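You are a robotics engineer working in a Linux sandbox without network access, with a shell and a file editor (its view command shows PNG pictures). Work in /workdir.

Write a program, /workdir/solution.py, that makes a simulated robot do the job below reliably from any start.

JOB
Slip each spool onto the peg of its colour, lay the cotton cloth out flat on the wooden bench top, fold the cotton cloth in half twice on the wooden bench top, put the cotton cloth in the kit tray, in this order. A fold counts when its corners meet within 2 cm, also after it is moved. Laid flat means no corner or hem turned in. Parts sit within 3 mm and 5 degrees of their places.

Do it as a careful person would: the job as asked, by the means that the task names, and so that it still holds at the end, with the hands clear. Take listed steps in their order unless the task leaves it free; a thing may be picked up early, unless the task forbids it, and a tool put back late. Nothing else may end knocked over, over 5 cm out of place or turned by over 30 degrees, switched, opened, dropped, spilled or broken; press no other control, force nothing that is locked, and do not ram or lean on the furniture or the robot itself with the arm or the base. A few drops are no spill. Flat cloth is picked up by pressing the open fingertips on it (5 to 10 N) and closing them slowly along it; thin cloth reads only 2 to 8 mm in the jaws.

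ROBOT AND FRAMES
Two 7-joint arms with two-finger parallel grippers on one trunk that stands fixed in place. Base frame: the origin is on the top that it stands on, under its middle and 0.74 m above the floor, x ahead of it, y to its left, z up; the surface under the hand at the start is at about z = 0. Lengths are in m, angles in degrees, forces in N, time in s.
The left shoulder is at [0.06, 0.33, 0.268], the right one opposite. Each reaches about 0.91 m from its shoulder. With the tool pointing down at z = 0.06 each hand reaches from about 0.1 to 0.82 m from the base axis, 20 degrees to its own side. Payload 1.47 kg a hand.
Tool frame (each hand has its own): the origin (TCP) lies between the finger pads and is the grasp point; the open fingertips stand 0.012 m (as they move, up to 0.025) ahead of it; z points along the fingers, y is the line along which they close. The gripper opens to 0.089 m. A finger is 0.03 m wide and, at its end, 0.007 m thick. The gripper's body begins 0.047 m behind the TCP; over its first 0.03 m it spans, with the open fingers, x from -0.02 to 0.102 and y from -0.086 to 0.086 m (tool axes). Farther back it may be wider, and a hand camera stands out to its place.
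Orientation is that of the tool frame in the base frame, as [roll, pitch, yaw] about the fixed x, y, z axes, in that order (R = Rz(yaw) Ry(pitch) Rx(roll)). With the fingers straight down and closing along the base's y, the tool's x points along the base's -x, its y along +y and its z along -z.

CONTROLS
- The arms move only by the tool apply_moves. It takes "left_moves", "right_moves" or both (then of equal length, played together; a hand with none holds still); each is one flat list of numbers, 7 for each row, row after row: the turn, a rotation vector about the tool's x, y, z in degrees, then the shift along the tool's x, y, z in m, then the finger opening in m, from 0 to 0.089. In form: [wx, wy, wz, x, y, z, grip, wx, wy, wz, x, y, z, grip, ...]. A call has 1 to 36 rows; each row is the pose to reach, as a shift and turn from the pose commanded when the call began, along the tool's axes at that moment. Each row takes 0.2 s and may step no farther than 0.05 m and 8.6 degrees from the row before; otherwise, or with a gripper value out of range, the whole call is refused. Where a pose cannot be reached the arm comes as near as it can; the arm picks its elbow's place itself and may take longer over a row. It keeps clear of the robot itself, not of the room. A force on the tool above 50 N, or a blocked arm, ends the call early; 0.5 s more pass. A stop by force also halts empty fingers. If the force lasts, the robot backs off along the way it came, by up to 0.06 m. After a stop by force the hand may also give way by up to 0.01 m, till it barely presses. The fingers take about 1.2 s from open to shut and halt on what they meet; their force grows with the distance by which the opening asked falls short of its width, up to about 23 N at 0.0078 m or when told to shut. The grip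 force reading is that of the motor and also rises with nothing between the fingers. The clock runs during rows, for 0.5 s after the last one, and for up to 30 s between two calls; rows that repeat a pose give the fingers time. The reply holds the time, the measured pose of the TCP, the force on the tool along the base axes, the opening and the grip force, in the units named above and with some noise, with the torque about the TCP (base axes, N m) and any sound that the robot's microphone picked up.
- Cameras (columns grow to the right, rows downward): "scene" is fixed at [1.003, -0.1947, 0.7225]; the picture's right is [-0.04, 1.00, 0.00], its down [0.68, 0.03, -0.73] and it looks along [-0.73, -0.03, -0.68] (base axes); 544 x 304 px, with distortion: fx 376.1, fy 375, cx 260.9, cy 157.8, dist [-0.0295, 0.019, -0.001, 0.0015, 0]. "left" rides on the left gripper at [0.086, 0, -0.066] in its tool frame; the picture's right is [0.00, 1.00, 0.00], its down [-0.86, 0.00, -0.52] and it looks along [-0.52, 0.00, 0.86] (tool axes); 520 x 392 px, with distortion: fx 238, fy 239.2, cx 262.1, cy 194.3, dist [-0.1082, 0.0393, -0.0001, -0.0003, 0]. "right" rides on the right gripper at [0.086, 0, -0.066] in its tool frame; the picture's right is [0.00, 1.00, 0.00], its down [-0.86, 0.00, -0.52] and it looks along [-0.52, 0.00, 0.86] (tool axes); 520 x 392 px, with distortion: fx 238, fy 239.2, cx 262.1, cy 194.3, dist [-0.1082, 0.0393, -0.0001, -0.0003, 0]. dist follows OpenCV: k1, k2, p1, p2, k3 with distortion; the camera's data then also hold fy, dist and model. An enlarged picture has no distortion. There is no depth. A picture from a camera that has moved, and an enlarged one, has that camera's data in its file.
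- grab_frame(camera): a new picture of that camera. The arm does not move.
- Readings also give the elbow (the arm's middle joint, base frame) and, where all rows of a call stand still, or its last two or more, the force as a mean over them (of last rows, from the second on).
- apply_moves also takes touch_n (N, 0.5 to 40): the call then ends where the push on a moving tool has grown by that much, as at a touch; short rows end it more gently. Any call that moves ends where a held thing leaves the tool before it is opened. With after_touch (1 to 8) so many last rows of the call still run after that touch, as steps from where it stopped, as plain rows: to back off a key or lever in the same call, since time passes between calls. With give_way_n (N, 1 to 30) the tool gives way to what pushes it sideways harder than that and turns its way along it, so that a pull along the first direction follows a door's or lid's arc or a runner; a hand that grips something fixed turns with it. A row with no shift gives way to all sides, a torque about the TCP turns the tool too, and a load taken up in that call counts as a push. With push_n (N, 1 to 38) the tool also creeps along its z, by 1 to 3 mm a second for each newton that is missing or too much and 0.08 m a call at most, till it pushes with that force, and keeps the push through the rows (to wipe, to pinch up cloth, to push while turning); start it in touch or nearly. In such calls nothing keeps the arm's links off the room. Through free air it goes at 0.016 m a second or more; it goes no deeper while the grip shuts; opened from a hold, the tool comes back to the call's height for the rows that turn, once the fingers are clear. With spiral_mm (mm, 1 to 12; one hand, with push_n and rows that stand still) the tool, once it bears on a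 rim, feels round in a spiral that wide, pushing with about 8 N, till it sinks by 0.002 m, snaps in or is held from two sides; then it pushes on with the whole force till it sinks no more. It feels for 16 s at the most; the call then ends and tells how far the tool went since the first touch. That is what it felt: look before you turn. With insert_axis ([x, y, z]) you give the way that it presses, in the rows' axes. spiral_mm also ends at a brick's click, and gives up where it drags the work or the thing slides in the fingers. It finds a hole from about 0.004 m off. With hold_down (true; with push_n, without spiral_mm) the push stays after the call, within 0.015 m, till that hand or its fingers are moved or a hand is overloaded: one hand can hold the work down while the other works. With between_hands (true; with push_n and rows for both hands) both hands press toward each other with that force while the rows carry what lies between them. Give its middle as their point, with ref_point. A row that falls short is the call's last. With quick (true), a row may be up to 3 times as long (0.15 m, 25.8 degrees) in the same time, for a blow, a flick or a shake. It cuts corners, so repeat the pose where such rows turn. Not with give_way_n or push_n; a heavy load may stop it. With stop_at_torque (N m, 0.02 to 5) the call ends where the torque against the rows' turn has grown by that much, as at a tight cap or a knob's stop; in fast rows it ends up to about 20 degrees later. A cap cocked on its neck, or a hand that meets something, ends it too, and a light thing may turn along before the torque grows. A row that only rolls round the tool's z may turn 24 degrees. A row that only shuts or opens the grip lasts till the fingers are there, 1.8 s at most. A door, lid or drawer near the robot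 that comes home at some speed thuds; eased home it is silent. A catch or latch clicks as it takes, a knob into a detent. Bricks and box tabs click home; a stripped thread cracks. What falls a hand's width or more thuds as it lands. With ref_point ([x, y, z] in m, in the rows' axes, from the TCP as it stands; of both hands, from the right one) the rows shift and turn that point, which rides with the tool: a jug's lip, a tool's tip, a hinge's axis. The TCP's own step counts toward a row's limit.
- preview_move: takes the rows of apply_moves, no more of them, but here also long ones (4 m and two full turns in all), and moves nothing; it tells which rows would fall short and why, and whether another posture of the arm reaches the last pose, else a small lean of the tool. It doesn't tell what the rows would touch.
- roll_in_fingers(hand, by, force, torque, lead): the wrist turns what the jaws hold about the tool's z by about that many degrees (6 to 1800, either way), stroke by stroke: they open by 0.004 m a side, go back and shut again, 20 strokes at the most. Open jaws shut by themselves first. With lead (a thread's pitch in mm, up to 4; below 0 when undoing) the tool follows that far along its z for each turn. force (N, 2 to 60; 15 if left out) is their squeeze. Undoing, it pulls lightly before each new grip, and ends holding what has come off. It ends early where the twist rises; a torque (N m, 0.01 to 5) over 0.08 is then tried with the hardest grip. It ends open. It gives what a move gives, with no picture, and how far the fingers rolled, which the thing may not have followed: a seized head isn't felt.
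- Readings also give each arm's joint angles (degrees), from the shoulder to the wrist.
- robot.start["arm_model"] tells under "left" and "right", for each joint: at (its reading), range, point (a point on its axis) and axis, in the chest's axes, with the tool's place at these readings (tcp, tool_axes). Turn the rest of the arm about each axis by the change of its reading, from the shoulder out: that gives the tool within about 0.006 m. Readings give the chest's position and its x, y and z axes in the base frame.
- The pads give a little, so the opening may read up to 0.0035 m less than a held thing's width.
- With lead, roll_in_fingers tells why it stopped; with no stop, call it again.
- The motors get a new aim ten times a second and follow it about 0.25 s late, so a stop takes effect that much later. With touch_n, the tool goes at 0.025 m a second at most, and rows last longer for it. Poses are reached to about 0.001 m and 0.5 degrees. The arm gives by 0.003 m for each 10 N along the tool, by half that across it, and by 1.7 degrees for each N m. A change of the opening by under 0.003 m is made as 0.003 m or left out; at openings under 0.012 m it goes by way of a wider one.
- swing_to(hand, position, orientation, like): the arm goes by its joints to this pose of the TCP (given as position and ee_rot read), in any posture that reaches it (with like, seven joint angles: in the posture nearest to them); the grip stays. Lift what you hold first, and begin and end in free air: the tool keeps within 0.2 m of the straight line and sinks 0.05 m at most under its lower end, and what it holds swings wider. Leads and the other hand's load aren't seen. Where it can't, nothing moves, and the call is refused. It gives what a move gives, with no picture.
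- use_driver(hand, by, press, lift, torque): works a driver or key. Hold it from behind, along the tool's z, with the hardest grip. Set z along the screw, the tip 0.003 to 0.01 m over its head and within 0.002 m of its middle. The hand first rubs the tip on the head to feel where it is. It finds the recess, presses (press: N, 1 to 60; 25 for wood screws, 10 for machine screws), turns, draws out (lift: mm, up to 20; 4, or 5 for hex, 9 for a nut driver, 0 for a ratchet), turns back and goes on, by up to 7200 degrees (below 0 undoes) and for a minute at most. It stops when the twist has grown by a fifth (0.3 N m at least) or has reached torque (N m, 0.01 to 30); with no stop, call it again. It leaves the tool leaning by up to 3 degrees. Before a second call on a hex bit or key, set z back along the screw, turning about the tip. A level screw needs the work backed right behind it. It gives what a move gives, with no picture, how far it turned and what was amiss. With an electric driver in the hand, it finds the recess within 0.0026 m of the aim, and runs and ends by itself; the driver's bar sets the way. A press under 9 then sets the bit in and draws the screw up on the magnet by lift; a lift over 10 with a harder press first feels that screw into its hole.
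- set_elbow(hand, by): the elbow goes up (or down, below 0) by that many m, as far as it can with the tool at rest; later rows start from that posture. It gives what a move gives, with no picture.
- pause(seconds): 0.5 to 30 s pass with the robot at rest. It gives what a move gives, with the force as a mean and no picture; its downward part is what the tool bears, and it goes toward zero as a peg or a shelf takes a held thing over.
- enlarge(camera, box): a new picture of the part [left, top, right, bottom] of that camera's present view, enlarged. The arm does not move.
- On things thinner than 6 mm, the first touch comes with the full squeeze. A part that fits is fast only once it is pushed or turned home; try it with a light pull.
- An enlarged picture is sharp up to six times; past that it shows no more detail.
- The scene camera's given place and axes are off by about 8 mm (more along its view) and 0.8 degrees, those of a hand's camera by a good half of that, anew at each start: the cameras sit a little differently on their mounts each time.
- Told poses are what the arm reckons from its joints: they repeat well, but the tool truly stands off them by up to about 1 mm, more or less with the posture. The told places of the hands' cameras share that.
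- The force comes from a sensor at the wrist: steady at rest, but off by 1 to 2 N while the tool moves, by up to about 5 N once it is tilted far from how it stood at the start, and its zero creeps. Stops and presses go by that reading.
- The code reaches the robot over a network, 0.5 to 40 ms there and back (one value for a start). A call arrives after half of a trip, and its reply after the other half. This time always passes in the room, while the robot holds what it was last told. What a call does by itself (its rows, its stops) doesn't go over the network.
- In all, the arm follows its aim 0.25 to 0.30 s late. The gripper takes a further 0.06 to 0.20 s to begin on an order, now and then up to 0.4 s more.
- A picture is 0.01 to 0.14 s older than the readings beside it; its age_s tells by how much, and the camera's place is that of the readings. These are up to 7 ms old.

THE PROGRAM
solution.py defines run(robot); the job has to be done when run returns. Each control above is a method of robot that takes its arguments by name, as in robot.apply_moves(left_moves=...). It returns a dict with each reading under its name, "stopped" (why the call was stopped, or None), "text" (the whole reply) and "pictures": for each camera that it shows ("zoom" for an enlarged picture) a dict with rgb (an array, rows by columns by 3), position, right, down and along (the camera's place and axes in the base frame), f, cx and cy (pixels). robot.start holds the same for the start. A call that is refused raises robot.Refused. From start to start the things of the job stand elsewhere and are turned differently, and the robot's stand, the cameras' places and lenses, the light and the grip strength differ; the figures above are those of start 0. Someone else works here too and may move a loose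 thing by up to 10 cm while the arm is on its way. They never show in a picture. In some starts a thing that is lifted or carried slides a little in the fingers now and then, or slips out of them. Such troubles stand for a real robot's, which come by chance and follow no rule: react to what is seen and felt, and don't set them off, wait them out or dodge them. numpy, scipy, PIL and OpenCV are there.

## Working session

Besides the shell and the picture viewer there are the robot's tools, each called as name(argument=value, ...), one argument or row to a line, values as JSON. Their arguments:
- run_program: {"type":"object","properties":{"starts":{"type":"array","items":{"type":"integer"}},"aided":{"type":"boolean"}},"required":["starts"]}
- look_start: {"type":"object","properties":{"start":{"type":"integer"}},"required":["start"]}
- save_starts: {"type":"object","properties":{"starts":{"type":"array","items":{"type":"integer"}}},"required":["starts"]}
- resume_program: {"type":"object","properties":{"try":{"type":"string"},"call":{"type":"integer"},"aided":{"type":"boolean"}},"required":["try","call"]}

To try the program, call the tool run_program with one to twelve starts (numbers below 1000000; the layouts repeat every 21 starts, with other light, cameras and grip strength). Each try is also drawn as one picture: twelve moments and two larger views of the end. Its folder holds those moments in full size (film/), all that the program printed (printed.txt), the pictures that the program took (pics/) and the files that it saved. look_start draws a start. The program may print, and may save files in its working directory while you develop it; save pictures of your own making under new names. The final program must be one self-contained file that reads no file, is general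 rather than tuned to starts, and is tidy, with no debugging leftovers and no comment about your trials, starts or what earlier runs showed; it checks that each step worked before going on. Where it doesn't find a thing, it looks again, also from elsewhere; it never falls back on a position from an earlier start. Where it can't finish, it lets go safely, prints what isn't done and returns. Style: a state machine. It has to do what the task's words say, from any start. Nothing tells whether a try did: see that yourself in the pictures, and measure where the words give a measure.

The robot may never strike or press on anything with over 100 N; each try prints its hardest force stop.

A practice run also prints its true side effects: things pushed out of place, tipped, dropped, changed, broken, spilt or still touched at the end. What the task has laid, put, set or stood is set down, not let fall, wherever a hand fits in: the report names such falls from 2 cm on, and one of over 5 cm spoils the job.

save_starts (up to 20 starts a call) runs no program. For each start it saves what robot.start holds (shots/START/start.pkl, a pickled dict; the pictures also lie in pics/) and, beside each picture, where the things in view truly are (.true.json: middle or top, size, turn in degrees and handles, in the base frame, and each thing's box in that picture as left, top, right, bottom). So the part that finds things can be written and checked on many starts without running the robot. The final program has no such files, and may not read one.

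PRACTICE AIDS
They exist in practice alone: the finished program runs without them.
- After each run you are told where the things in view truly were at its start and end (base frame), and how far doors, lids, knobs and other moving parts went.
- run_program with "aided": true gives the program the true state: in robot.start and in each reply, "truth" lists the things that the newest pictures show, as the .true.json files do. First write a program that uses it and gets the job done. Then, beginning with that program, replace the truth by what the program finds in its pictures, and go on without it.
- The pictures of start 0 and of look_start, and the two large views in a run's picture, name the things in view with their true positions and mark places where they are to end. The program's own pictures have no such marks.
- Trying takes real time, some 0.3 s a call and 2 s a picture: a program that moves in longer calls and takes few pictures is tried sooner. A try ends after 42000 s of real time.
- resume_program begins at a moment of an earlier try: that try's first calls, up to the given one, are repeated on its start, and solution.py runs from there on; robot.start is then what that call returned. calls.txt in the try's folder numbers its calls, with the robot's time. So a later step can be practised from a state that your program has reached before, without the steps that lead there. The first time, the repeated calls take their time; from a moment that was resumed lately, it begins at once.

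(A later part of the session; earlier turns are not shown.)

```bash
cd /workdir; cat src/a_arms.py
```

```text
"""Spools onto their pegs; cloth laid flat, folded twice and put in the kit tray."""
import collections
import contextlib
import copy
import itertools

import cv2
import numpy as np
from scipy import ndimage, optimize, spatial
from scipy.spatial.transform import Rotation

HANDS = ('left', 'right')
SIDE = {'left': 1, 'right': -1}
OTHER = {'left': 'right', 'right': 'left'}
OPEN = 0.089
DOWN = np.diag([-1.0, 1.0, -1.0])


# ---------------------------------------------------------------- small geometry

def unit(v):
    v = np.asarray(v, float)
    return v / max(np.linalg.norm(v), 1e-12)


def perp(v):
    return np.array([-v[1], v[0]])


def bearing(v):
    return float(np.degrees(np.arctan2(v[1], v[0])))


def towards(angle):
    return np.array([np.cos(np.radians(angle)), np.sin(np.radians(angle))])


def wrap(angle):
    return (angle + 180.0) % 360.0 - 180.0


def dist(a, b):
    return float(np.linalg.norm(np.asarray(a) - np.asarray(b)))


def turn_between(a, b):
    return float(np.degrees(np.arccos(np.clip((np.trace(a.T @ b) - 1) / 2, -1, 1))))


def tool_axes(yaw, lean_x=0.0, lean_y=0.0):
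    """Fingers down, the hand camera looking towards `yaw`; then the fingers lean towards x and y."""
    lean, turn = Rotation.from_rotvec([[lean_y, -lean_x, 0], [0, 0, yaw]], degrees=True).as_matrix()
    return lean @ turn @ DOWN


def finger_reach(grip):
    """How far the fingertips stand ahead of the TCP at this opening."""
    return 0.0245 - 0.0125 * np.clip((grip - 0.035) / 0.054, 0, 1) ** 1.6


def fingertips(pose):
    """From the TCP to the middle between the fingertips, at the height of their lowest edge."""
    rot = tool_axes(*pose[3:6])
    return finger_reach(pose[6]) * rot[:, 2] - [0, 0, 0.012 * abs(rot[2, 0]) + (pose[6] / 2 + 0.006) * abs(rot[2, 1])]


def at_height(way, z, **more):
    return dict(way, tip=[*way['tip'][:2], z], **more)


class Trouble(Exception):
    """A step did not go as planned; the state machine looks again and decides anew."""


# ---------------------------------------------------------------- the arms

class Arm:
    """Kinematics of one arm, and its shape as a set of balls."""
    LINKS = [.065, .065, .07, .055, .055, .055, .065, .06, .05, .05, .05, .055, .05, .06]
    BODY = np.array([[0, 0, -.19, .048], [0, .04, -.165, .028], [0, .018, -.135, .04], [0, -.018, -.135, .04], [0, .022, -.09, .034],
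                     [0, -.022, -.09, .034], [-.028, 0, -.11, .034], [.093, 0, -.073, .025], [.06, 0, -.1, .022]])
    FINGERS = np.array([[i * x, j * y, z, r] for i in (1, -1) for j in (1, -1)
                        for x, y, z, r in ((.009, .003, -.006, .009), (.008, .008, -.02, .012), (.004, .014, -.038, .016), (.001, .02, -.06, .022))])
    RADII = np.r_[LINKS, BODY[:, 3], FINGERS[:, 3]]
    HAND, PALM = slice(14, None), slice(14, 23)
    LENGTH = 0.247
    WRIST_FOLD = 120

    def __init__(self, hand, model, chest):
        self.hand = hand
        self.at = np.array(model['at'])
        self.low, self.high = np.array(model['range']).T
        self.high[5] = min(self.high[5], self.WRIST_FOLD)
        self.axis = np.array([unit(a) for a in model['axis']])
        self.point = np.array(model['point']) + chest
        self.tcp = np.array(model['tcp']) + chest
        self.tool = Rotation.from_matrix(np.array(model['tool_axes']).T).as_matrix()
        self.base = self.point[0, :2]

    def forward(self, q):
        turns = Rotation.from_rotvec(self.axis * (q - self.at)[:, None], degrees=True).as_matrix()
        rot, shift, points, axes = np.eye(3), np.zeros(3), [], []
        for turn, axis, point in zip(turns, self.axis, self.point):
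            points.append(rot @ point + shift)
            axes.append(rot @ axis)
            shift = shift + rot @ (point - turn @ point)
            rot = rot @ turn
        return np.array(points), np.array(axes), rot @ self.tcp + shift, rot @ self.tool

    def inverse(self, q, position, rot, steps=12, spare=4, free=1.0):
        """The joints that reach the pose with the least motion from q, or None. `free` is zero for joints that are to stay."""
        q = np.array(q, float)
        for _ in range(steps):
            points, axes, here, now = self.forward(q)
            error = np.r_[position - here, 0.3 * Rotation.from_matrix(rot @ now.T).as_rotvec()]
            if np.linalg.norm(error) < 5e-4:
                return q if np.all((q > self.low + spare) & (q < self.high - spare)) else None
            jac = np.vstack([np.cross(axes, position - points).T, 0.3 * axes.T]) * free
            step = np.degrees(jac.T @ np.linalg.solve(jac @ jac.T + 1e-5 * np.eye(6), error))
            q += step * min(1.0, 20 / np.abs(step).max())
        return None

    def balls(self, q, grip):
        points, axes, tcp, rot = self.forward(q)
        shoulder, upper, elbow, wrist = points[0], points[2], points[3], points[4]
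        bend = wrist + axes[4] * ((elbow - wrist) @ axes[4])
        top = tcp + rot[:, 2] * ((wrist - tcp) @ rot[:, 2])
        links = [shoulder * [1, 1, 0.2], shoulder * [1, 1, 0.6], shoulder,
                 0.67 * shoulder + 0.33 * upper, 0.33 * shoulder + 0.67 * upper, upper, elbow, bend,
                 0.75 * bend + 0.25 * wrist, 0.5 * (bend + wrist), 0.25 * bend + 0.75 * wrist, wrist, top,
                 elbow + 0.09 * SIDE[self.hand] * axes[3]]
        fingers = self.FINGERS[:, :3] + np.sign(self.FINGERS[:, :3]) * [0, grip / 2, 0] + [0, 0, finger_reach(grip)]
        hand = np.vstack([self.BODY[:, :3] * [1, SIDE[self.hand], 1], fingers])
        return np.vstack([links, tcp + hand @ rot.T])

    def azimuth(self, position):
        return bearing(position[:2] - self.base)

    def ease(self, pose, recline):
        """Leans the tool so that the arm is not stretched out, nor its upper part reclined by more than this."""
        pose = pose.copy()
        for _ in range(30):
            along = tool_axes(*pose[3:6])[:, 2]
            top = pose[:3] - self.LENGTH * along - self.point[0]
            out = unit(top[:2])
            wrist = np.array([np.linalg.norm(top[:2]), top[2]]) - 0.076 * unit([-along[2], along[:2] @ out])
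            span = np.linalg.norm(wrist)
            opening = np.arccos(np.clip((span ** 2 - 0.0347) / (0.5954 * span), -1, 1))
            back = np.degrees(np.arctan2(wrist[1], wrist[0]) + opening) - 79.8
            if span > 0.632:
                pose[4:6] += 2 * out
            elif back > recline or span < 0.146:
                pose[4:6] -= 2 * out
            else:
                break
        return pose


class Rig:
    """Moves the two arms through waypoints, after playing each path through on the arm model.

    A pose is [x, y, z, yaw, lean_x, lean_y, opening]. A waypoint is a dict of what changes:
    p (place), tip (place of the fingertips), z, by (shift), yaw, lean, grip; rows and step slow it down; ease lets the tool lean.
    """
    REAR_LIMIT = -0.175
    RACK_FRONT = 0.08
    ELBOW_SWAY = 0.14
    SWING_HEIGHT = 0.16
    POLE = np.array([[0.0, 0.0, z, r] for z, r in [(.04, .06), (.1, .06)] + [(z, .03) for z in np.arange(.15, .9, .04)]])

    def __init__(self, robot):
        self.robot = robot
        self.now = robot.start
        chest = np.array(self.now['chest position'])
        self.arm = {h: Arm(h, self.now['arm_model'][h], chest) for h in HANDS}
        self.grip = {h: min(self.width(h), OPEN) for h in HANDS}
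        self.front, self.right_edge = 0.75, -0.47
        self.things = self.POLE

    def call(self, control, **arguments):
        try:
            reply = getattr(self.robot, control)(**arguments)
        except self.robot.Refused as refusal:
            raise Trouble(f'{control} was refused: {refusal}')
        if 'left_position' in reply:
            self.now = reply
        return reply

    def position(self, hand):
        return np.array(self.now[hand + '_position'], float)

    def axes(self, hand):
        return Rotation.from_euler('xyz', self.now[hand + '_ee_rot'], degrees=True).as_matrix()

    def joints(self, hand):
        return np.array(self.now[hand + '_joint angles'], float)

    def width(self, hand):
        return self.now[hand + '_width']

    def empty(self, hand):
        """Whether the fingers are shut on nothing."""
        return self.grip[hand] < 0.004 and self.width(hand) < 0.001

    def pose(self, hand):
        rot = self.axes(hand)
        lean = unit(rot[:2, 2]) * np.degrees(np.arccos(np.clip(-rot[2, 2], -1, 1)))
        upright = DOWN @ tool_axes(0, *lean).T @ rot @ DOWN
        return np.array([*self.position(hand), bearing(upright[:, 0]), *lean, self.grip[hand]])

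    def state(self):
        return {h: (self.pose(h), self.joints(h)) for h in HANDS}

    def _next_pose(self, hand, pose, way, recline):
        arm, goal = self.arm[hand], pose.copy()
        aim = np.add(way.get('p', way.get('tip', goal[:3])), way.get('by', 0.0))
        aim[2] = way.get('z', aim[2])
        goal[4:6] = way.get('lean', goal[4:6])
        goal[6] = way.get('grip', goal[6])
        goal[3] += wrap(way.get('yaw', goal[3]) - goal[3])
        for _ in range(2 if way.get('ease') else 0):
            goal[:3] = aim - ('tip' in way) * fingertips(goal)
            goal = arm.ease(goal, recline)
        goal[:3] = aim - ('tip' in way) * fingertips(goal)
        return goal

    def pose_at(self, hand, way, recline=29):
        """The pose at a waypoint, whatever the pose before it."""
        return self._next_pose(hand, np.r_[self.pose(hand)[:4], 0, 0, self.grip[hand]], way, recline)

    def gap(self, balls):
        """How far the arms are from each other, from the bench and what stands on it, from the wall and rack behind, and from swaying out."""
        radii = Arm.RADII
        gaps = [(spatial.distance.cdist(balls['left'], balls['right']) - radii[:, None] - radii).min()]
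        beside = np.maximum(balls['right'][:, :2] - [self.RACK_FRONT, self.right_edge - 0.015], 0)
        gaps.append((np.linalg.norm(beside, axis=1) - radii).min())
        for own in balls.values():
            gaps.append((own[:, 0] - radii).min() - self.REAR_LIMIT)
            gaps.append((np.linalg.norm(np.maximum(own[Arm.PALM, ::2] - [self.front, 0], 0), axis=1) - radii[Arm.PALM]).min())
            gaps.append(self.ELBOW_SWAY - abs((own[5, :2] - own[2, :2]) @ perp(unit(own[11, :2] - own[2, :2]))))
            gaps.append((spatial.distance.cdist(own, self.things[:, :3]) - radii[:, None] - self.things[:, 3]).min())
            gaps.append((np.linalg.norm(own[Arm.HAND, None] - own[:3], axis=2) - radii[Arm.HAND, None] - radii[:3]).min() + 0.015)
        return min(gaps)

    def plan(self, ways, state=None, margin=1.0):
        """Rows for the hands and the state after them, or None if the path cannot be followed safely.

        Paths are chosen with a full margin, so that small errors in the state do not bar them later.
        """
        ways = {h: [w] if isinstance(w, dict) else w for h, w in ways.items()}
        eased = any(way.get('ease') for own in ways.values() for way in own)
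        for recline in (29, 21, 12) if eased else (29,):
            planned = self._play(ways, dict(state or self.state()), recline, margin)
            if planned:
                return planned
        return None

    def _play(self, ways, state, recline, margin, step=0.047, turn=7.7):
        balls = {h: self.arm[h].balls(state[h][1], state[h][0][6]) for h in HANDS}
        least = min(0.0, self.gap(balls) - 0.004) - 0.006 * (1 - margin)
        rows = {h: [] for h in ways}
        for index in range(max(map(len, ways.values()))):
            legs, count = {}, 1
            for hand, own in ways.items():
                way = own[index] if index < len(own) else {}
                pose = state[hand][0]
                change = self._next_pose(hand, pose, way, recline) - pose
                swept = 10 * turn_between(*(tool_axes(*(pose + t * change)[3:6]) for t in (0.45, 0.55)))
                count = max(count, way.get('rows', 1), int(np.ceil(swept / turn)),
                            int(np.ceil(np.linalg.norm(change[:3]) / way.get('step', step))))
                legs[hand] = pose, change
            for k in range(1, count + 1):
                for hand, (pose, change) in legs.items():
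                    row = pose + change * k / count
                    rows[hand].append(row)
                    if k % 2 == 0 or k == count:
                        q = self.arm[hand].inverse(state[hand][1], row[:3], tool_axes(*row[3:6]), spare=4 * margin)
                        if q is None:
                            return None
                        state[hand] = row, q
                        balls[hand] = self.arm[hand].balls(q, row[6])
                if (k % 2 == 0 or k == count) and self.gap(balls) < least:
                    return None
        return rows, state

    def can(self, *stages, state=None):
        """The state after these stages of waypoints, or None."""
        state = state or self.state()
        for ways in stages:
            planned = self.plan(ways, state)
            if planned is None:
                return None
            state = planned[1]
        return state

    def move(self, ways, **options):
        """Follows the waypoints, going on if a thing reported lost is still held. Returns why the motion was stopped, or None."""
        planned = self.plan(ways) or self.plan(ways, margin=0.0)
        if planned is None:
            raise Trouble('no safe path')
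        rows, alarms = {hand: np.array(own) for hand, own in planned[0].items()}, 0
        while any(map(len, rows.values())):
            stopped, done = self._send({hand: own[:36] for hand, own in rows.items()}, options), 36
            if stopped:
                alarms += 1
                if 'left the tool' not in stopped or alarms > 3 or any(map(self.empty, rows)):
                    return stopped
                done = sum(np.linalg.norm(own[:36, :3] - self.position(hand), axis=1) for hand, own in rows.items()).argmin()
            rows = {hand: own[done:] for hand, own in rows.items()}
        return None

    def _send(self, rows, options):
        moves = {}
        for hand, own in rows.items():
            rot, here, flat = self.axes(hand), self.position(hand), []
            for row in own:
                flat += [*Rotation.from_matrix(rot.T @ tool_axes(*row[3:6])).as_rotvec(degrees=True),
                         *(rot.T @ (row[:3] - here)), np.clip(row[6], 0, OPEN)]
            moves[hand + '_moves'] = [round(float(x), 5) for x in flat]
        stopped = self.call('apply_moves', **moves, **options)['stopped']
        for hand, own in rows.items():
            self.grip[hand] = min(self.width(hand), OPEN) if stopped and own[-1][6] > 0.01 else own[-1][6]
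        if not stopped and 'push_n' not in options and any(dist(self.position(hand), own[-1][:3]) > 0.015 for hand, own in rows.items()):
            return 'the arm fell short'
        return stopped

    def go(self, ways, **options):
        stopped = self.move(ways, **options)
        if stopped:
            raise Trouble(stopped)

    def posture(self, hand, pose):
        """Joints for the pose with the elbow up, or None."""
        arm = self.arm[hand]
        wrist = pose[:3] - Arm.LENGTH * tool_axes(*pose[3:6])[:, 2]
        azimuth = arm.azimuth(wrist)
        q = [-SIDE[hand] * azimuth, -15, 0, 125, 0, 65, 0]
        for share in np.linspace(1, 0, 1 + int(np.linalg.norm(pose[4:6]) / 25), endpoint=False)[::-1]:
            rot = tool_axes(azimuth + 180, *(share * pose[4:6]))
            q = arm.inverse(q, wrist + Arm.LENGTH * rot[:, 2], rot, steps=25, free=np.arange(7) != 2)
            if q is None:
                return None
        q[6] = wrap(q[6] + SIDE[hand] * (pose[3] - azimuth - 180))
        return q if abs(q[6]) < arm.high[6] - 4 else None

    def gap_in(self, state):
        return self.gap({h: self.arm[h].balls(q, pose[6]) for h, (pose, q) in state.items()})

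    def stance(self, ways, spare=0.0):
        """The state with the hands at these waypoints and the elbows up, or None if that is not safe."""
        for recline in (29, 21, 12) if any(way.get('ease') for way in ways.values()) else (29,):
            state = self.state()
            for hand, way in ways.items():
                pose = self.pose_at(hand, way, recline)
                state[hand] = pose, self.posture(hand, pose)
            if all(q is not None for _, q in state.values()) and self.gap_in(state) >= spare:
                return state
        return None

    def _swung(self, swings, state):
        """The state after these swings, given as (hand, pose, joints), or None if one of them is not safe."""
        state = dict(state)
        least = min(0.0, self.gap_in(state) - 0.004)
        for hand, pose, last in swings:
            first = state[hand][1]
            for share in np.linspace(0.1, 1, 10):
                state[hand] = pose, first + share * (last - first)
                if self.gap_in(state) < least:
                    return None
        return state

    def swing(self, hand, pose, q):
        orientation = Rotation.from_matrix(tool_axes(*pose[3:6])).as_euler('xyz', degrees=True)
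        reply = self.call('swing_to', hand=hand, position=pose[:3].tolist(), orientation=orientation.tolist(), like=q.tolist())
        if reply['stopped']:
            raise Trouble(reply['stopped'])

    def _lifts(self, hands, z):
        """Stages that take those of the hands up that are lower than z, and the state after them."""
        stages, state = [], self.state()
        for hand in hands:
            if state[hand][0][2] < z - 0.01:
                outward = 0.04 * towards(self.arm[hand].azimuth(state[hand][0]))
                for more in ({}, dict(lean=(0, 0)), dict(by=[*-outward, 0]), dict(by=[*outward, 0])):
                    stage = {hand: dict(z=z, ease=True, **more)}
                    after = self.can(stage, state=state)
                    if after:
                        stages, state = stages + [stage], after
                        break
        return stages, state

    def rise(self, hands, z):
        for stage in self._lifts(hands, z)[0]:
            self.go(stage)

    def reach(self, ways, *stages):
        """Takes empty hands through free air to these waypoints, elbows up, if the stages can follow. Returns whether it did."""
        goal = self.stance(ways)
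        if not goal or not self.can(*stages, state=goal):
            return False
        final = {h: dict(p=goal[h][0][:3], yaw=goal[h][0][3], lean=goal[h][0][4:6], grip=goal[h][0][6]) for h in ways}
        after = self.can(final)
        if not (after and all(np.abs(after[h][1] - goal[h][1]).max() < 14 for h in ways) and self.can(*stages, state=after)):
            route = self._route(final, stages)
            if route is None:
                return False
            self.rise(final, self.SWING_HEIGHT)
            for swing in route:
                self.swing(*swing)
        final = {h: way for h, way in final.items() if dist(self.position(h), way['p']) > 0.003 or abs(self.grip[h] - way['grip']) > 0.002
                 or turn_between(self.axes(h), tool_axes(way['yaw'], *way['lean'])) > 2}
        if final:
            self.go(final)
        return True

    def _route(self, final, stages):
        """Swings that end near these waypoints, if need be by way of a roomy pose in front of the arm, or None."""
        state = self._lifts(final, self.SWING_HEIGHT)[1]
        roomy = {h: np.array([0.52, 0.33 * SIDE[h], 0.28, 180, 0, 0, self.grip[h]]) for h in final}
        for back in (0.0, 0.06, -0.06):
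            near = self.stance({h: dict(way, by=[*(-back * towards(self.arm[h].azimuth(way['p']))), 0], z=max(way['p'][2], self.SWING_HEIGHT),
                                        ease=way['p'][2] < self.SWING_HEIGHT) for h, way in final.items()})
            if not near or not self.can(final, *stages, state=near):
                continue
            moving = [h for h in final if np.abs(state[h][1] - near[h][1]).max() > 3]
            moving.sort(key=lambda h: -dist(near[h][0][:2], self.arm[OTHER[h]].base))
            for count, order in itertools.product(range(len(moving) + 1), itertools.permutations(moving)):
                for detour in itertools.permutations(moving, count):
                    route = [(h, roomy[h], self.posture(h, roomy[h])) for h in detour] + [(h, *near[h]) for h in order]
                    if self._swung(route, state):
                        return route
        return None
```

```bash
cd /workdir; cat src/b_sight.py src/c_kit.py
```

```text
# ---------------------------------------------------------------- pictures

class View:
    """A picture with the place of its camera. Its colours are scaled so that the bench's wood is (1, 1, 1).

    `fix` is the mounting error of the camera: a shift and a rotation vector in the frame of the tool.
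    """

    def __init__(self, picture, tool, wood, fix=np.zeros(6)):
        self.picture, self.tool, self.wood = picture, tool, wood
        self.rgb = ((picture['rgb'] + 4.0) / wood).astype(np.float32)
        turn = tool @ Rotation.from_rotvec(fix[3:]).as_matrix() @ tool.T
        self.position = np.array(picture['position']) + tool @ fix[:3]
        self.axes = turn @ np.array([picture['right'], picture['down'], picture['along']], float).T
        self.matrix = np.array([[picture['f'], 0, picture['cx']], [0, picture.get('fy', picture['f']), picture['cy']], [0, 0, 1.0]])
        self.lens = np.array(picture.get('dist', np.zeros(5)), float)

    def placed(self, position, axes):
        other = copy.copy(self)
        other.position, other.axes = position, axes
        return other

    def refixed(self, fix):
        plain = np.array([self.picture[k] for k in ('right', 'down', 'along')], float).T
        return self.placed(self.picture['position'] + self.tool @ fix[:3],
                           self.tool @ Rotation.from_rotvec(fix[3:]).as_matrix() @ self.tool.T @ plain)

    def project(self, points):
        seen = (np.asarray(points, float) - self.position) @ self.axes
        flat = seen[..., :2] / np.maximum(seen[..., 2:], 1e-3)
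        x, y = np.moveaxis(np.clip(flat, -2, 2), -1, 0)
        k1, k2, p1, p2, k3 = self.lens
        r2 = x * x + y * y
        gain = 1 + r2 * (k1 + r2 * (k2 + r2 * k3))
        bent = np.stack([x * gain + 2 * p1 * x * y + p2 * (r2 + 2 * x * x), y * gain + p1 * (r2 + 2 * y * y) + 2 * p2 * x * y], -1)
        return bent * self.matrix.diagonal()[:2] + self.matrix[:2, 2]

    def ground(self, pixels):
        flat = cv2.undistortPoints(np.asarray(pixels, float).reshape(-1, 1, 2), self.matrix, self.lens)[:, 0]
        rays = np.c_[flat, np.ones(len(flat))] @ self.axes.T
        return self.position[:2] - rays[:, :2] * self.position[2] / np.minimum(rays[:, 2:], -1e-3)

    def middle(self):
        return self.ground([self.matrix[0, 2], 0.7 * self.matrix[1, 2]])[0]

    def sample(self, places, z):
        """The colours at these places (rows by columns by 2) and heights, and which of them are in the picture."""
        pixels = self.project(np.dstack([places, np.broadcast_to(z, places.shape[:2])])).astype(np.float32)
        inside = np.all((pixels > 2) & (pixels < np.array(self.rgb.shape[1::-1]) - 3), axis=-1)
        rgb = cv2.remap(self.rgb, pixels[..., 0], pixels[..., 1], cv2.INTER_CUBIC)
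        return np.where(inside[..., None], np.maximum(rgb, 0.02), np.float32(1)), inside


class Chart:
    """A raster over the bench: columns run along `heading`, rows along the direction 90 degrees to its left."""

    def __init__(self, centre, half, step, heading=0.0):
        self.centre, self.step = np.array(centre[:2], float), step
        self.axes = np.array([towards(heading), towards(heading + 90)])
        self.middle = np.round(np.broadcast_to(half, 2) / step)
        columns, rows = np.meshgrid(*(np.arange(2 * m + 1) for m in self.middle))
        self.points = self.place(np.stack([columns, rows], -1))

    def place(self, pixels):
        return self.centre + (np.asarray(pixels) - self.middle) * self.step @ self.axes

    def pixel(self, points):
        return (np.asarray(points) - self.centre) @ self.axes.T / self.step + self.middle

    def read(self, image, points):
        return ndimage.map_coordinates(image.astype(np.float32), np.moveaxis(self.pixel(points), -1, 0)[::-1], order=1)

    def ring_mean(self, image, inner, outer):
        span = np.arange(-int(outer / self.step), int(outer / self.step) + 1) * self.step
        radius = np.hypot(span, span[:, None])
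        ring = (radius >= inner) & (radius <= outer)
        return cv2.filter2D(image.astype(np.float32), -1, ring / ring.sum())

    def peaks(self, score, least, apart):
        best = (score > least) & (score == ndimage.maximum_filter(score, 2 * int(apart / self.step) + 1))
        found = []
        for point in self.points[best][np.argsort(-score[best])]:
            if all(dist(point, other) > apart for other in found):
                found.append(point)
        return found


def blur(image, sigma):
    return cv2.GaussianBlur(image.astype(np.float32), (0, 0), sigma)


def disc(radius):
    return cv2.getStructuringElement(cv2.MORPH_ELLIPSE, (2 * int(radius) + 1,) * 2)


def tint(rgb):
    return np.log(rgb[..., ::2] / rgb[..., 1:2])


def off_tint(rgb, wanted):
    return np.linalg.norm(tint(rgb) - wanted, axis=-1)


def is_wood(rgb):
    return (off_tint(rgb, (0, 0)) < 0.17) & (rgb[..., 1] > 0.4)


def wood_colour(rgb):
    """The colour of the wood in a raw picture, or None if there is too little of it."""
    red, green, blue = np.moveaxis(blur(rgb, 1.5), -1, 0)
    wood = (red > 1.12 * blue) & (red > 1.02 * green) & (red < 1.5 * green) & (blue > 0.5 * red) & (red > 70) & (red < 250)
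    return np.median(rgb[wood], axis=0) + 4.0 if wood.mean() > 0.2 else None


def wood_grain(chart, view):
    """The fine pattern of the wood as seen on the bench's plane, and where there is wood."""
    rgb, inside = view.sample(chart.points, 0.0)
    wood = cv2.erode((inside & is_wood(blur(rgb, 1))).astype(np.uint8), disc(2)).astype(np.float32)
    light = np.log(rgb[..., 1:].mean(-1))
    grain = (blur(light, 0.8) - blur(light * wood, 4) / (blur(wood, 4) + 1e-6)) * wood
    return np.clip(grain, -0.04, 0.04), wood > 0


def match_grain(chart, first, second, reach, size=14):
    """Patches of wood seen in both pictures: their places in each, and how firmly the grain pins them down."""
    (a, in_a), (b, in_b) = first, second
    both = cv2.blur((in_a & in_b).astype(np.float32), (2 * size + 1,) * 2)
    edge, found = size + reach, []
    for row, column in itertools.product(*(range(edge, length - edge, size) for length in a.shape)):
        if both[row, column] < 0.9:
            continue
        patch = a[row - size:row + size + 1, column - size:column + size + 1]
        score = cv2.matchTemplate(b[row - edge:row + edge + 1, column - edge:column + edge + 1], patch, cv2.TM_CCOEFF_NORMED)
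        i, j = np.unravel_index(score.argmax(), score.shape)
        if score[i, j] < 0.55 or not (0 < i < 2 * reach and 0 < j < 2 * reach):
            continue
        s = score[i - 1:i + 2, j - 1:j + 2].astype(float)
        cross = (s[2, 2] + s[0, 0] - s[2, 0] - s[0, 2]) / 4
        peak = -np.array([[s[1, 0] + s[1, 2] - 2 * s[1, 1], cross], [cross, s[0, 1] + s[2, 1] - 2 * s[1, 1]]])
        if np.linalg.eigvalsh(peak)[0] > 0.005:
            shift = np.linalg.solve(peak, [(s[1, 2] - s[1, 0]) / 2, (s[2, 1] - s[0, 1]) / 2]) + [j - reach, i - reach]
            found.append(([*chart.place([column, row]), 0], [*chart.place([column, row] + shift), 0],
                          np.linalg.cholesky(peak / (1.05 - s[1, 1])) / chart.step))
    return found


def calibrate(views, chart, bare):
    """The mounting error that makes the bare wood look the same in all views of a hand camera, or None."""
    fix = np.zeros(6)
    for reach in (12, 6, 3):
        now = [view.refixed(fix) for view in views]
        grains = [(grain, wood & bare) for grain, wood in (wood_grain(chart, view) for view in now)]
        pairs = []
        for i, j in itertools.combinations(range(len(views)), 2):
            found = match_grain(chart, grains[i], grains[j], reach)
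            if found:
                here, there, firm = map(np.array, zip(*found))
                pairs.append((i, j, now[i].project(here), now[j].project(there), firm))
        if not pairs:
            return None

        def misfit(guess):
            seen = [view.refixed(guess) for view in views]
            apart = [np.einsum('ni,nij->nj', seen[i].ground(a) - seen[j].ground(b), firm).ravel() for i, j, a, b, firm in pairs]
            return np.concatenate(apart + [guess / 0.04])

        for scale in (0.2 * reach, 0.05 * reach):
            fix = optimize.least_squares(misfit, fix, loss='cauchy', f_scale=scale, x_scale=0.01, ftol=1e-5).x
    return fix if np.sum(np.abs(misfit(fix)).reshape(-1, 2).max(1) < 0.4) > 60 else None


def bench_edges(views, chart):
    """The front and the right edge of the bench: beyond them, the wood of the floor shifts from view to view."""
    alike, power = 0.0, 0.0
    for (a, in_a), (b, in_b) in itertools.combinations([wood_grain(chart, view) for view in views], 2):
        alike, power = alike + a * b, power + (a * a + b * b) / 2 * (in_a & in_b)
    vote = np.where(power > 0, blur(alike, 2) / (blur(power, 2) + 1e-9) - 0.4, -0.02)
    front, right = vote.shape[1] - 1, 0
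    for _ in range(2):
        front = np.cumsum(vote[right:].sum(0)).argmax()
        right = len(vote) - 1 - np.cumsum(vote[::-1, :front].sum(1)).argmax()
    return chart.place([front, right]) + [-0.011, 0.015]


class Eyes:
    """The two hand cameras and the fixed one."""
    WOOD = np.array([205.0, 171.0, 140.0])

    def __init__(self, rig):
        self.rig = rig
        self.fix = {hand: np.zeros(6) for hand in HANDS}
        self.wood, self.mount = {}, {}

    def _view(self, hand, picture):
        wood = wood_colour(picture['rgb'])
        if wood is not None:
            self.wood[hand] = wood
        return View(picture, self.rig.axes(hand), self.wood.get(hand, self.WOOD), self.fix[hand])

    def scene(self):
        picture = self.rig.call('grab_frame', camera='scene')['pictures']['scene']
        wood = wood_colour(picture['rgb'])
        return View(picture, np.eye(3), self.WOOD if wood is None else wood)

    def wide(self, hand):
        view = self._view(hand, self.rig.call('grab_frame', camera=hand)['pictures'][hand])
        plain = view.refixed(np.zeros(6))
        self.mount[hand] = plain.placed(view.tool.T @ (plain.position - self.rig.position(hand)), view.tool.T @ plain.axes)
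        return view

    def close(self, hand, centre, half, heights=(0.0,)):
        """An enlarged picture of what lies within `half` of this place."""
        mount, tool = self.mount[hand], self.rig.axes(hand)
        camera = mount.placed(self.rig.position(hand) + tool @ mount.position, tool @ mount.axes)
        pixels = camera.project([[*(centre[:2] + half * towards(a)), z] for a in range(0, 360, 30) for z in heights])
        frame = np.array(mount.rgb.shape[1::-1])
        size = frame * np.clip((np.ptp(pixels, axis=0) / frame).max(), 0.17, 1.0)
        corner = np.clip((pixels.min(0) + pixels.max(0) - size) / 2, 0, frame - size)
        if size[0] > 0.85 * frame[0]:
            return self.wide(hand)
        box = [int(v) for v in (*corner, *(corner + size))]
        return self._view(hand, self.rig.call('enlarge', camera=hand, box=box)['pictures']['zoom'])


# ---------------------------------------------------------------- finding the tray and the spools

COLOURS = {'purple': (0.11, 0.72), 'green': (-0.62, -0.12), 'yellow': (0.01, -0.61), 'red': (0.62, 0.08)}
CREAM = (-0.1, 0.02)
TRAY_FLOOR, SPOOL_TOP = 0.006, 0.048
PEG_PITCH = 0.06


def fit_circle(chart, inner, centre, radius, slack):
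    """The middle of a circle of about this radius within which `inner` is high."""
    rays = np.array([towards(a) for a in range(0, 360, 6)])
    for reach in (slack, slack / 2):
        radii = radius + np.linspace(-reach, reach, 41)
        fall = -np.gradient(chart.read(inner, centre + rays[:, None] * radii[:, None]), axis=1)
        edge, terms = radii[fall.argmax(1)], np.c_[rays, np.ones(len(rays))]
        weight = sharp = np.clip(fall.max(1), 1e-6, np.median(fall.max(1)) + 1e-6)
        for _ in range(8):
            fit = np.linalg.lstsq(terms * weight[:, None], edge * weight, rcond=None)[0]
            weight = sharp / np.hypot(1, (terms @ fit - edge) / 0.0003)
        centre, radius = centre + fit[:2], fit[2]
    return centre


def find_spools(view, centre, half, z=SPOOL_TOP):
    """Upright spools with their top at this height: an even cream ring round a dark hole."""
    chart = Chart(centre, half, float(np.clip(half / 200, 0.0004, 0.0012)))
    rgb, inside = view.sample(chart.points, z)
    light = np.log(blur(rgb, 0.7).min(-1))
    ring = chart.ring_mean(light, 0.0075, 0.0135)
    rough = np.sqrt(np.maximum(chart.ring_mean(light ** 2, 0.0075, 0.0135) - ring ** 2, 0))
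    cream = (off_tint(chart.ring_mean(rgb, 0.0075, 0.0135), CREAM) < 0.15) & (chart.ring_mean(inside, 0, 0.0135) > 0.99)
    score = np.minimum(ring - chart.ring_mean(light, 0, 0.004), 0.9) - 3 * rough
    return [fit_circle(chart, -blur(np.exp(light), 1), point, 0.005, 0.0025) for point in chart.peaks(score * cream, 0.15, 0.02)]


def find_discs(view, centre, half):
    """The coloured discs at the feet of empty pegs, as (place, colour)."""
    chart = Chart(centre, half, float(np.clip(half / 150, 0.0005, 0.0015)))
    rgb = blur(view.sample(chart.points, TRAY_FLOOR + 0.001)[0], 1)
    found = []
    for colour, wanted in COLOURS.items():
        match = off_tint(rgb, wanted) < 0.3
        score = chart.ring_mean(match, 0, 0.018) - chart.ring_mean(match, 0.024, 0.03)
        for point in chart.peaks(score, 0.72, 0.03):
            found.append((fit_circle(chart, tint(rgb) @ unit(wanted), point, 0.021, 0.004), colour))
    return found


def twine_colour(view, spot):
    """The colour on the side of an upright spool that faces the camera, or None."""
    facing = bearing(view.position[:2] - spot)
    around = np.array([[spot + 0.014 * towards(facing + a) for a in range(-50, 51, 5)]] * 12)
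    rgb = view.sample(around, np.linspace(TRAY_FLOOR + 0.006, SPOOL_TOP - 0.01, 12)[:, None])[0]
    shares = {colour: np.mean(off_tint(rgb, wanted) < 0.33) for colour, wanted in COLOURS.items()}
    colour = max(shares, key=shares.get)
    return colour if shares[colour] > 0.3 else None


class Tray:
    """The kit tray, placed by its row of pegs. `across` points from the pegs to the large compartment."""

    def __init__(self, pegs, colours, across):
        self.pegs, self.colours = dict(zip(colours, pegs)), colours
        self.along = unit(pegs[-1] - pegs[0])
        self.across = perp(self.along) * np.sign(perp(self.along) @ across)
        self.row = np.mean(pegs, axis=0)
        self.centre = self.row + 0.1275 * self.across
        self.bay = self.row + 0.159 * self.across
        self.filled, self.loose = [], []

    def distance(self, points):
        """How far these points are outside the tray."""
        local = np.abs((np.asarray(points) - self.centre) @ np.array([self.along, self.across]).T)
        return np.linalg.norm(np.maximum(local - [0.131, 0.161], 0), axis=-1)

    def holds(self, points):
        """Whether all of these points are in the large compartment."""
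        return np.abs((points - self.bay) @ np.array([self.along, self.across]).T).max() < 0.13

    def balls(self):
        """The rim and the spools on their pegs, as rows of place and radius."""
        corners = self.centre + np.array([[1, 1], [-1, 1], [-1, -1], [1, -1]]) * [0.128, 0.158] @ [self.along, self.across]
        rim = np.vstack([np.linspace(a, b, 30, endpoint=False) for a, b in zip(corners, np.roll(corners, 1, axis=0))])
        return np.array([[*point, 0.014, 0.008] for point in rim] + [[*peg, 0.036, 0.02] for peg in self.pegs.values()])


def find_tray(view, centre, half, before=None):
    """The tray with its filled pegs and loose spools, or None. `before` tells the colours of pegs that are covered."""
    spools = find_spools(view, centre, half)
    marks = [(point, colour) for point, colour in find_discs(view, centre, half) if all(dist(point, s) > 0.012 for s in spools)]
    marks += [(point, None) for point in spools if before]
    best, most = None, 2.5
    for ((a, _), (b, _)), (i, j) in itertools.product(itertools.permutations(marks, 2), itertools.combinations(range(4), 2)):
        if abs(dist(a, b) - (j - i) * PEG_PITCH) > 0.01:
            continue
        slots = a + np.outer(np.arange(4) - i, (b - a) / (j - i))
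        hits = {k: mark for k, slot in enumerate(slots) for mark in marks if dist(mark[0], slot) < 0.007}
        colours = before.colours if before else [colour for _, colour in hits.values()]
        if len(set(colours)) < 4 or any(colour not in (None, colours[k]) for k, (_, colour) in hits.items()):
            continue
        step, first = np.polyfit(list(hits), [point for point, _ in hits.values()], 1)
        pegs = first + np.outer(np.arange(4) - 1.5, unit(step) * PEG_PITCH) + 1.5 * step
        loose = [s for s in spools if np.linalg.norm(pegs - s, axis=1).min() > 0.007]
        if before:
            side = perp(step) * np.sign(perp(before.along) @ before.across)
            worth = len(hits) - dist(pegs, list(before.pegs.values()))
        else:
            side, worth = sum((s - first for s in loose), np.zeros(2)), len(hits) * bool(loose)
        if worth > most:
            best, most = Tray(pegs, colours, side), worth
            best.filled, best.loose = [colours[k] for k, (_, colour) in hits.items() if colour is None], loose
    return best
```

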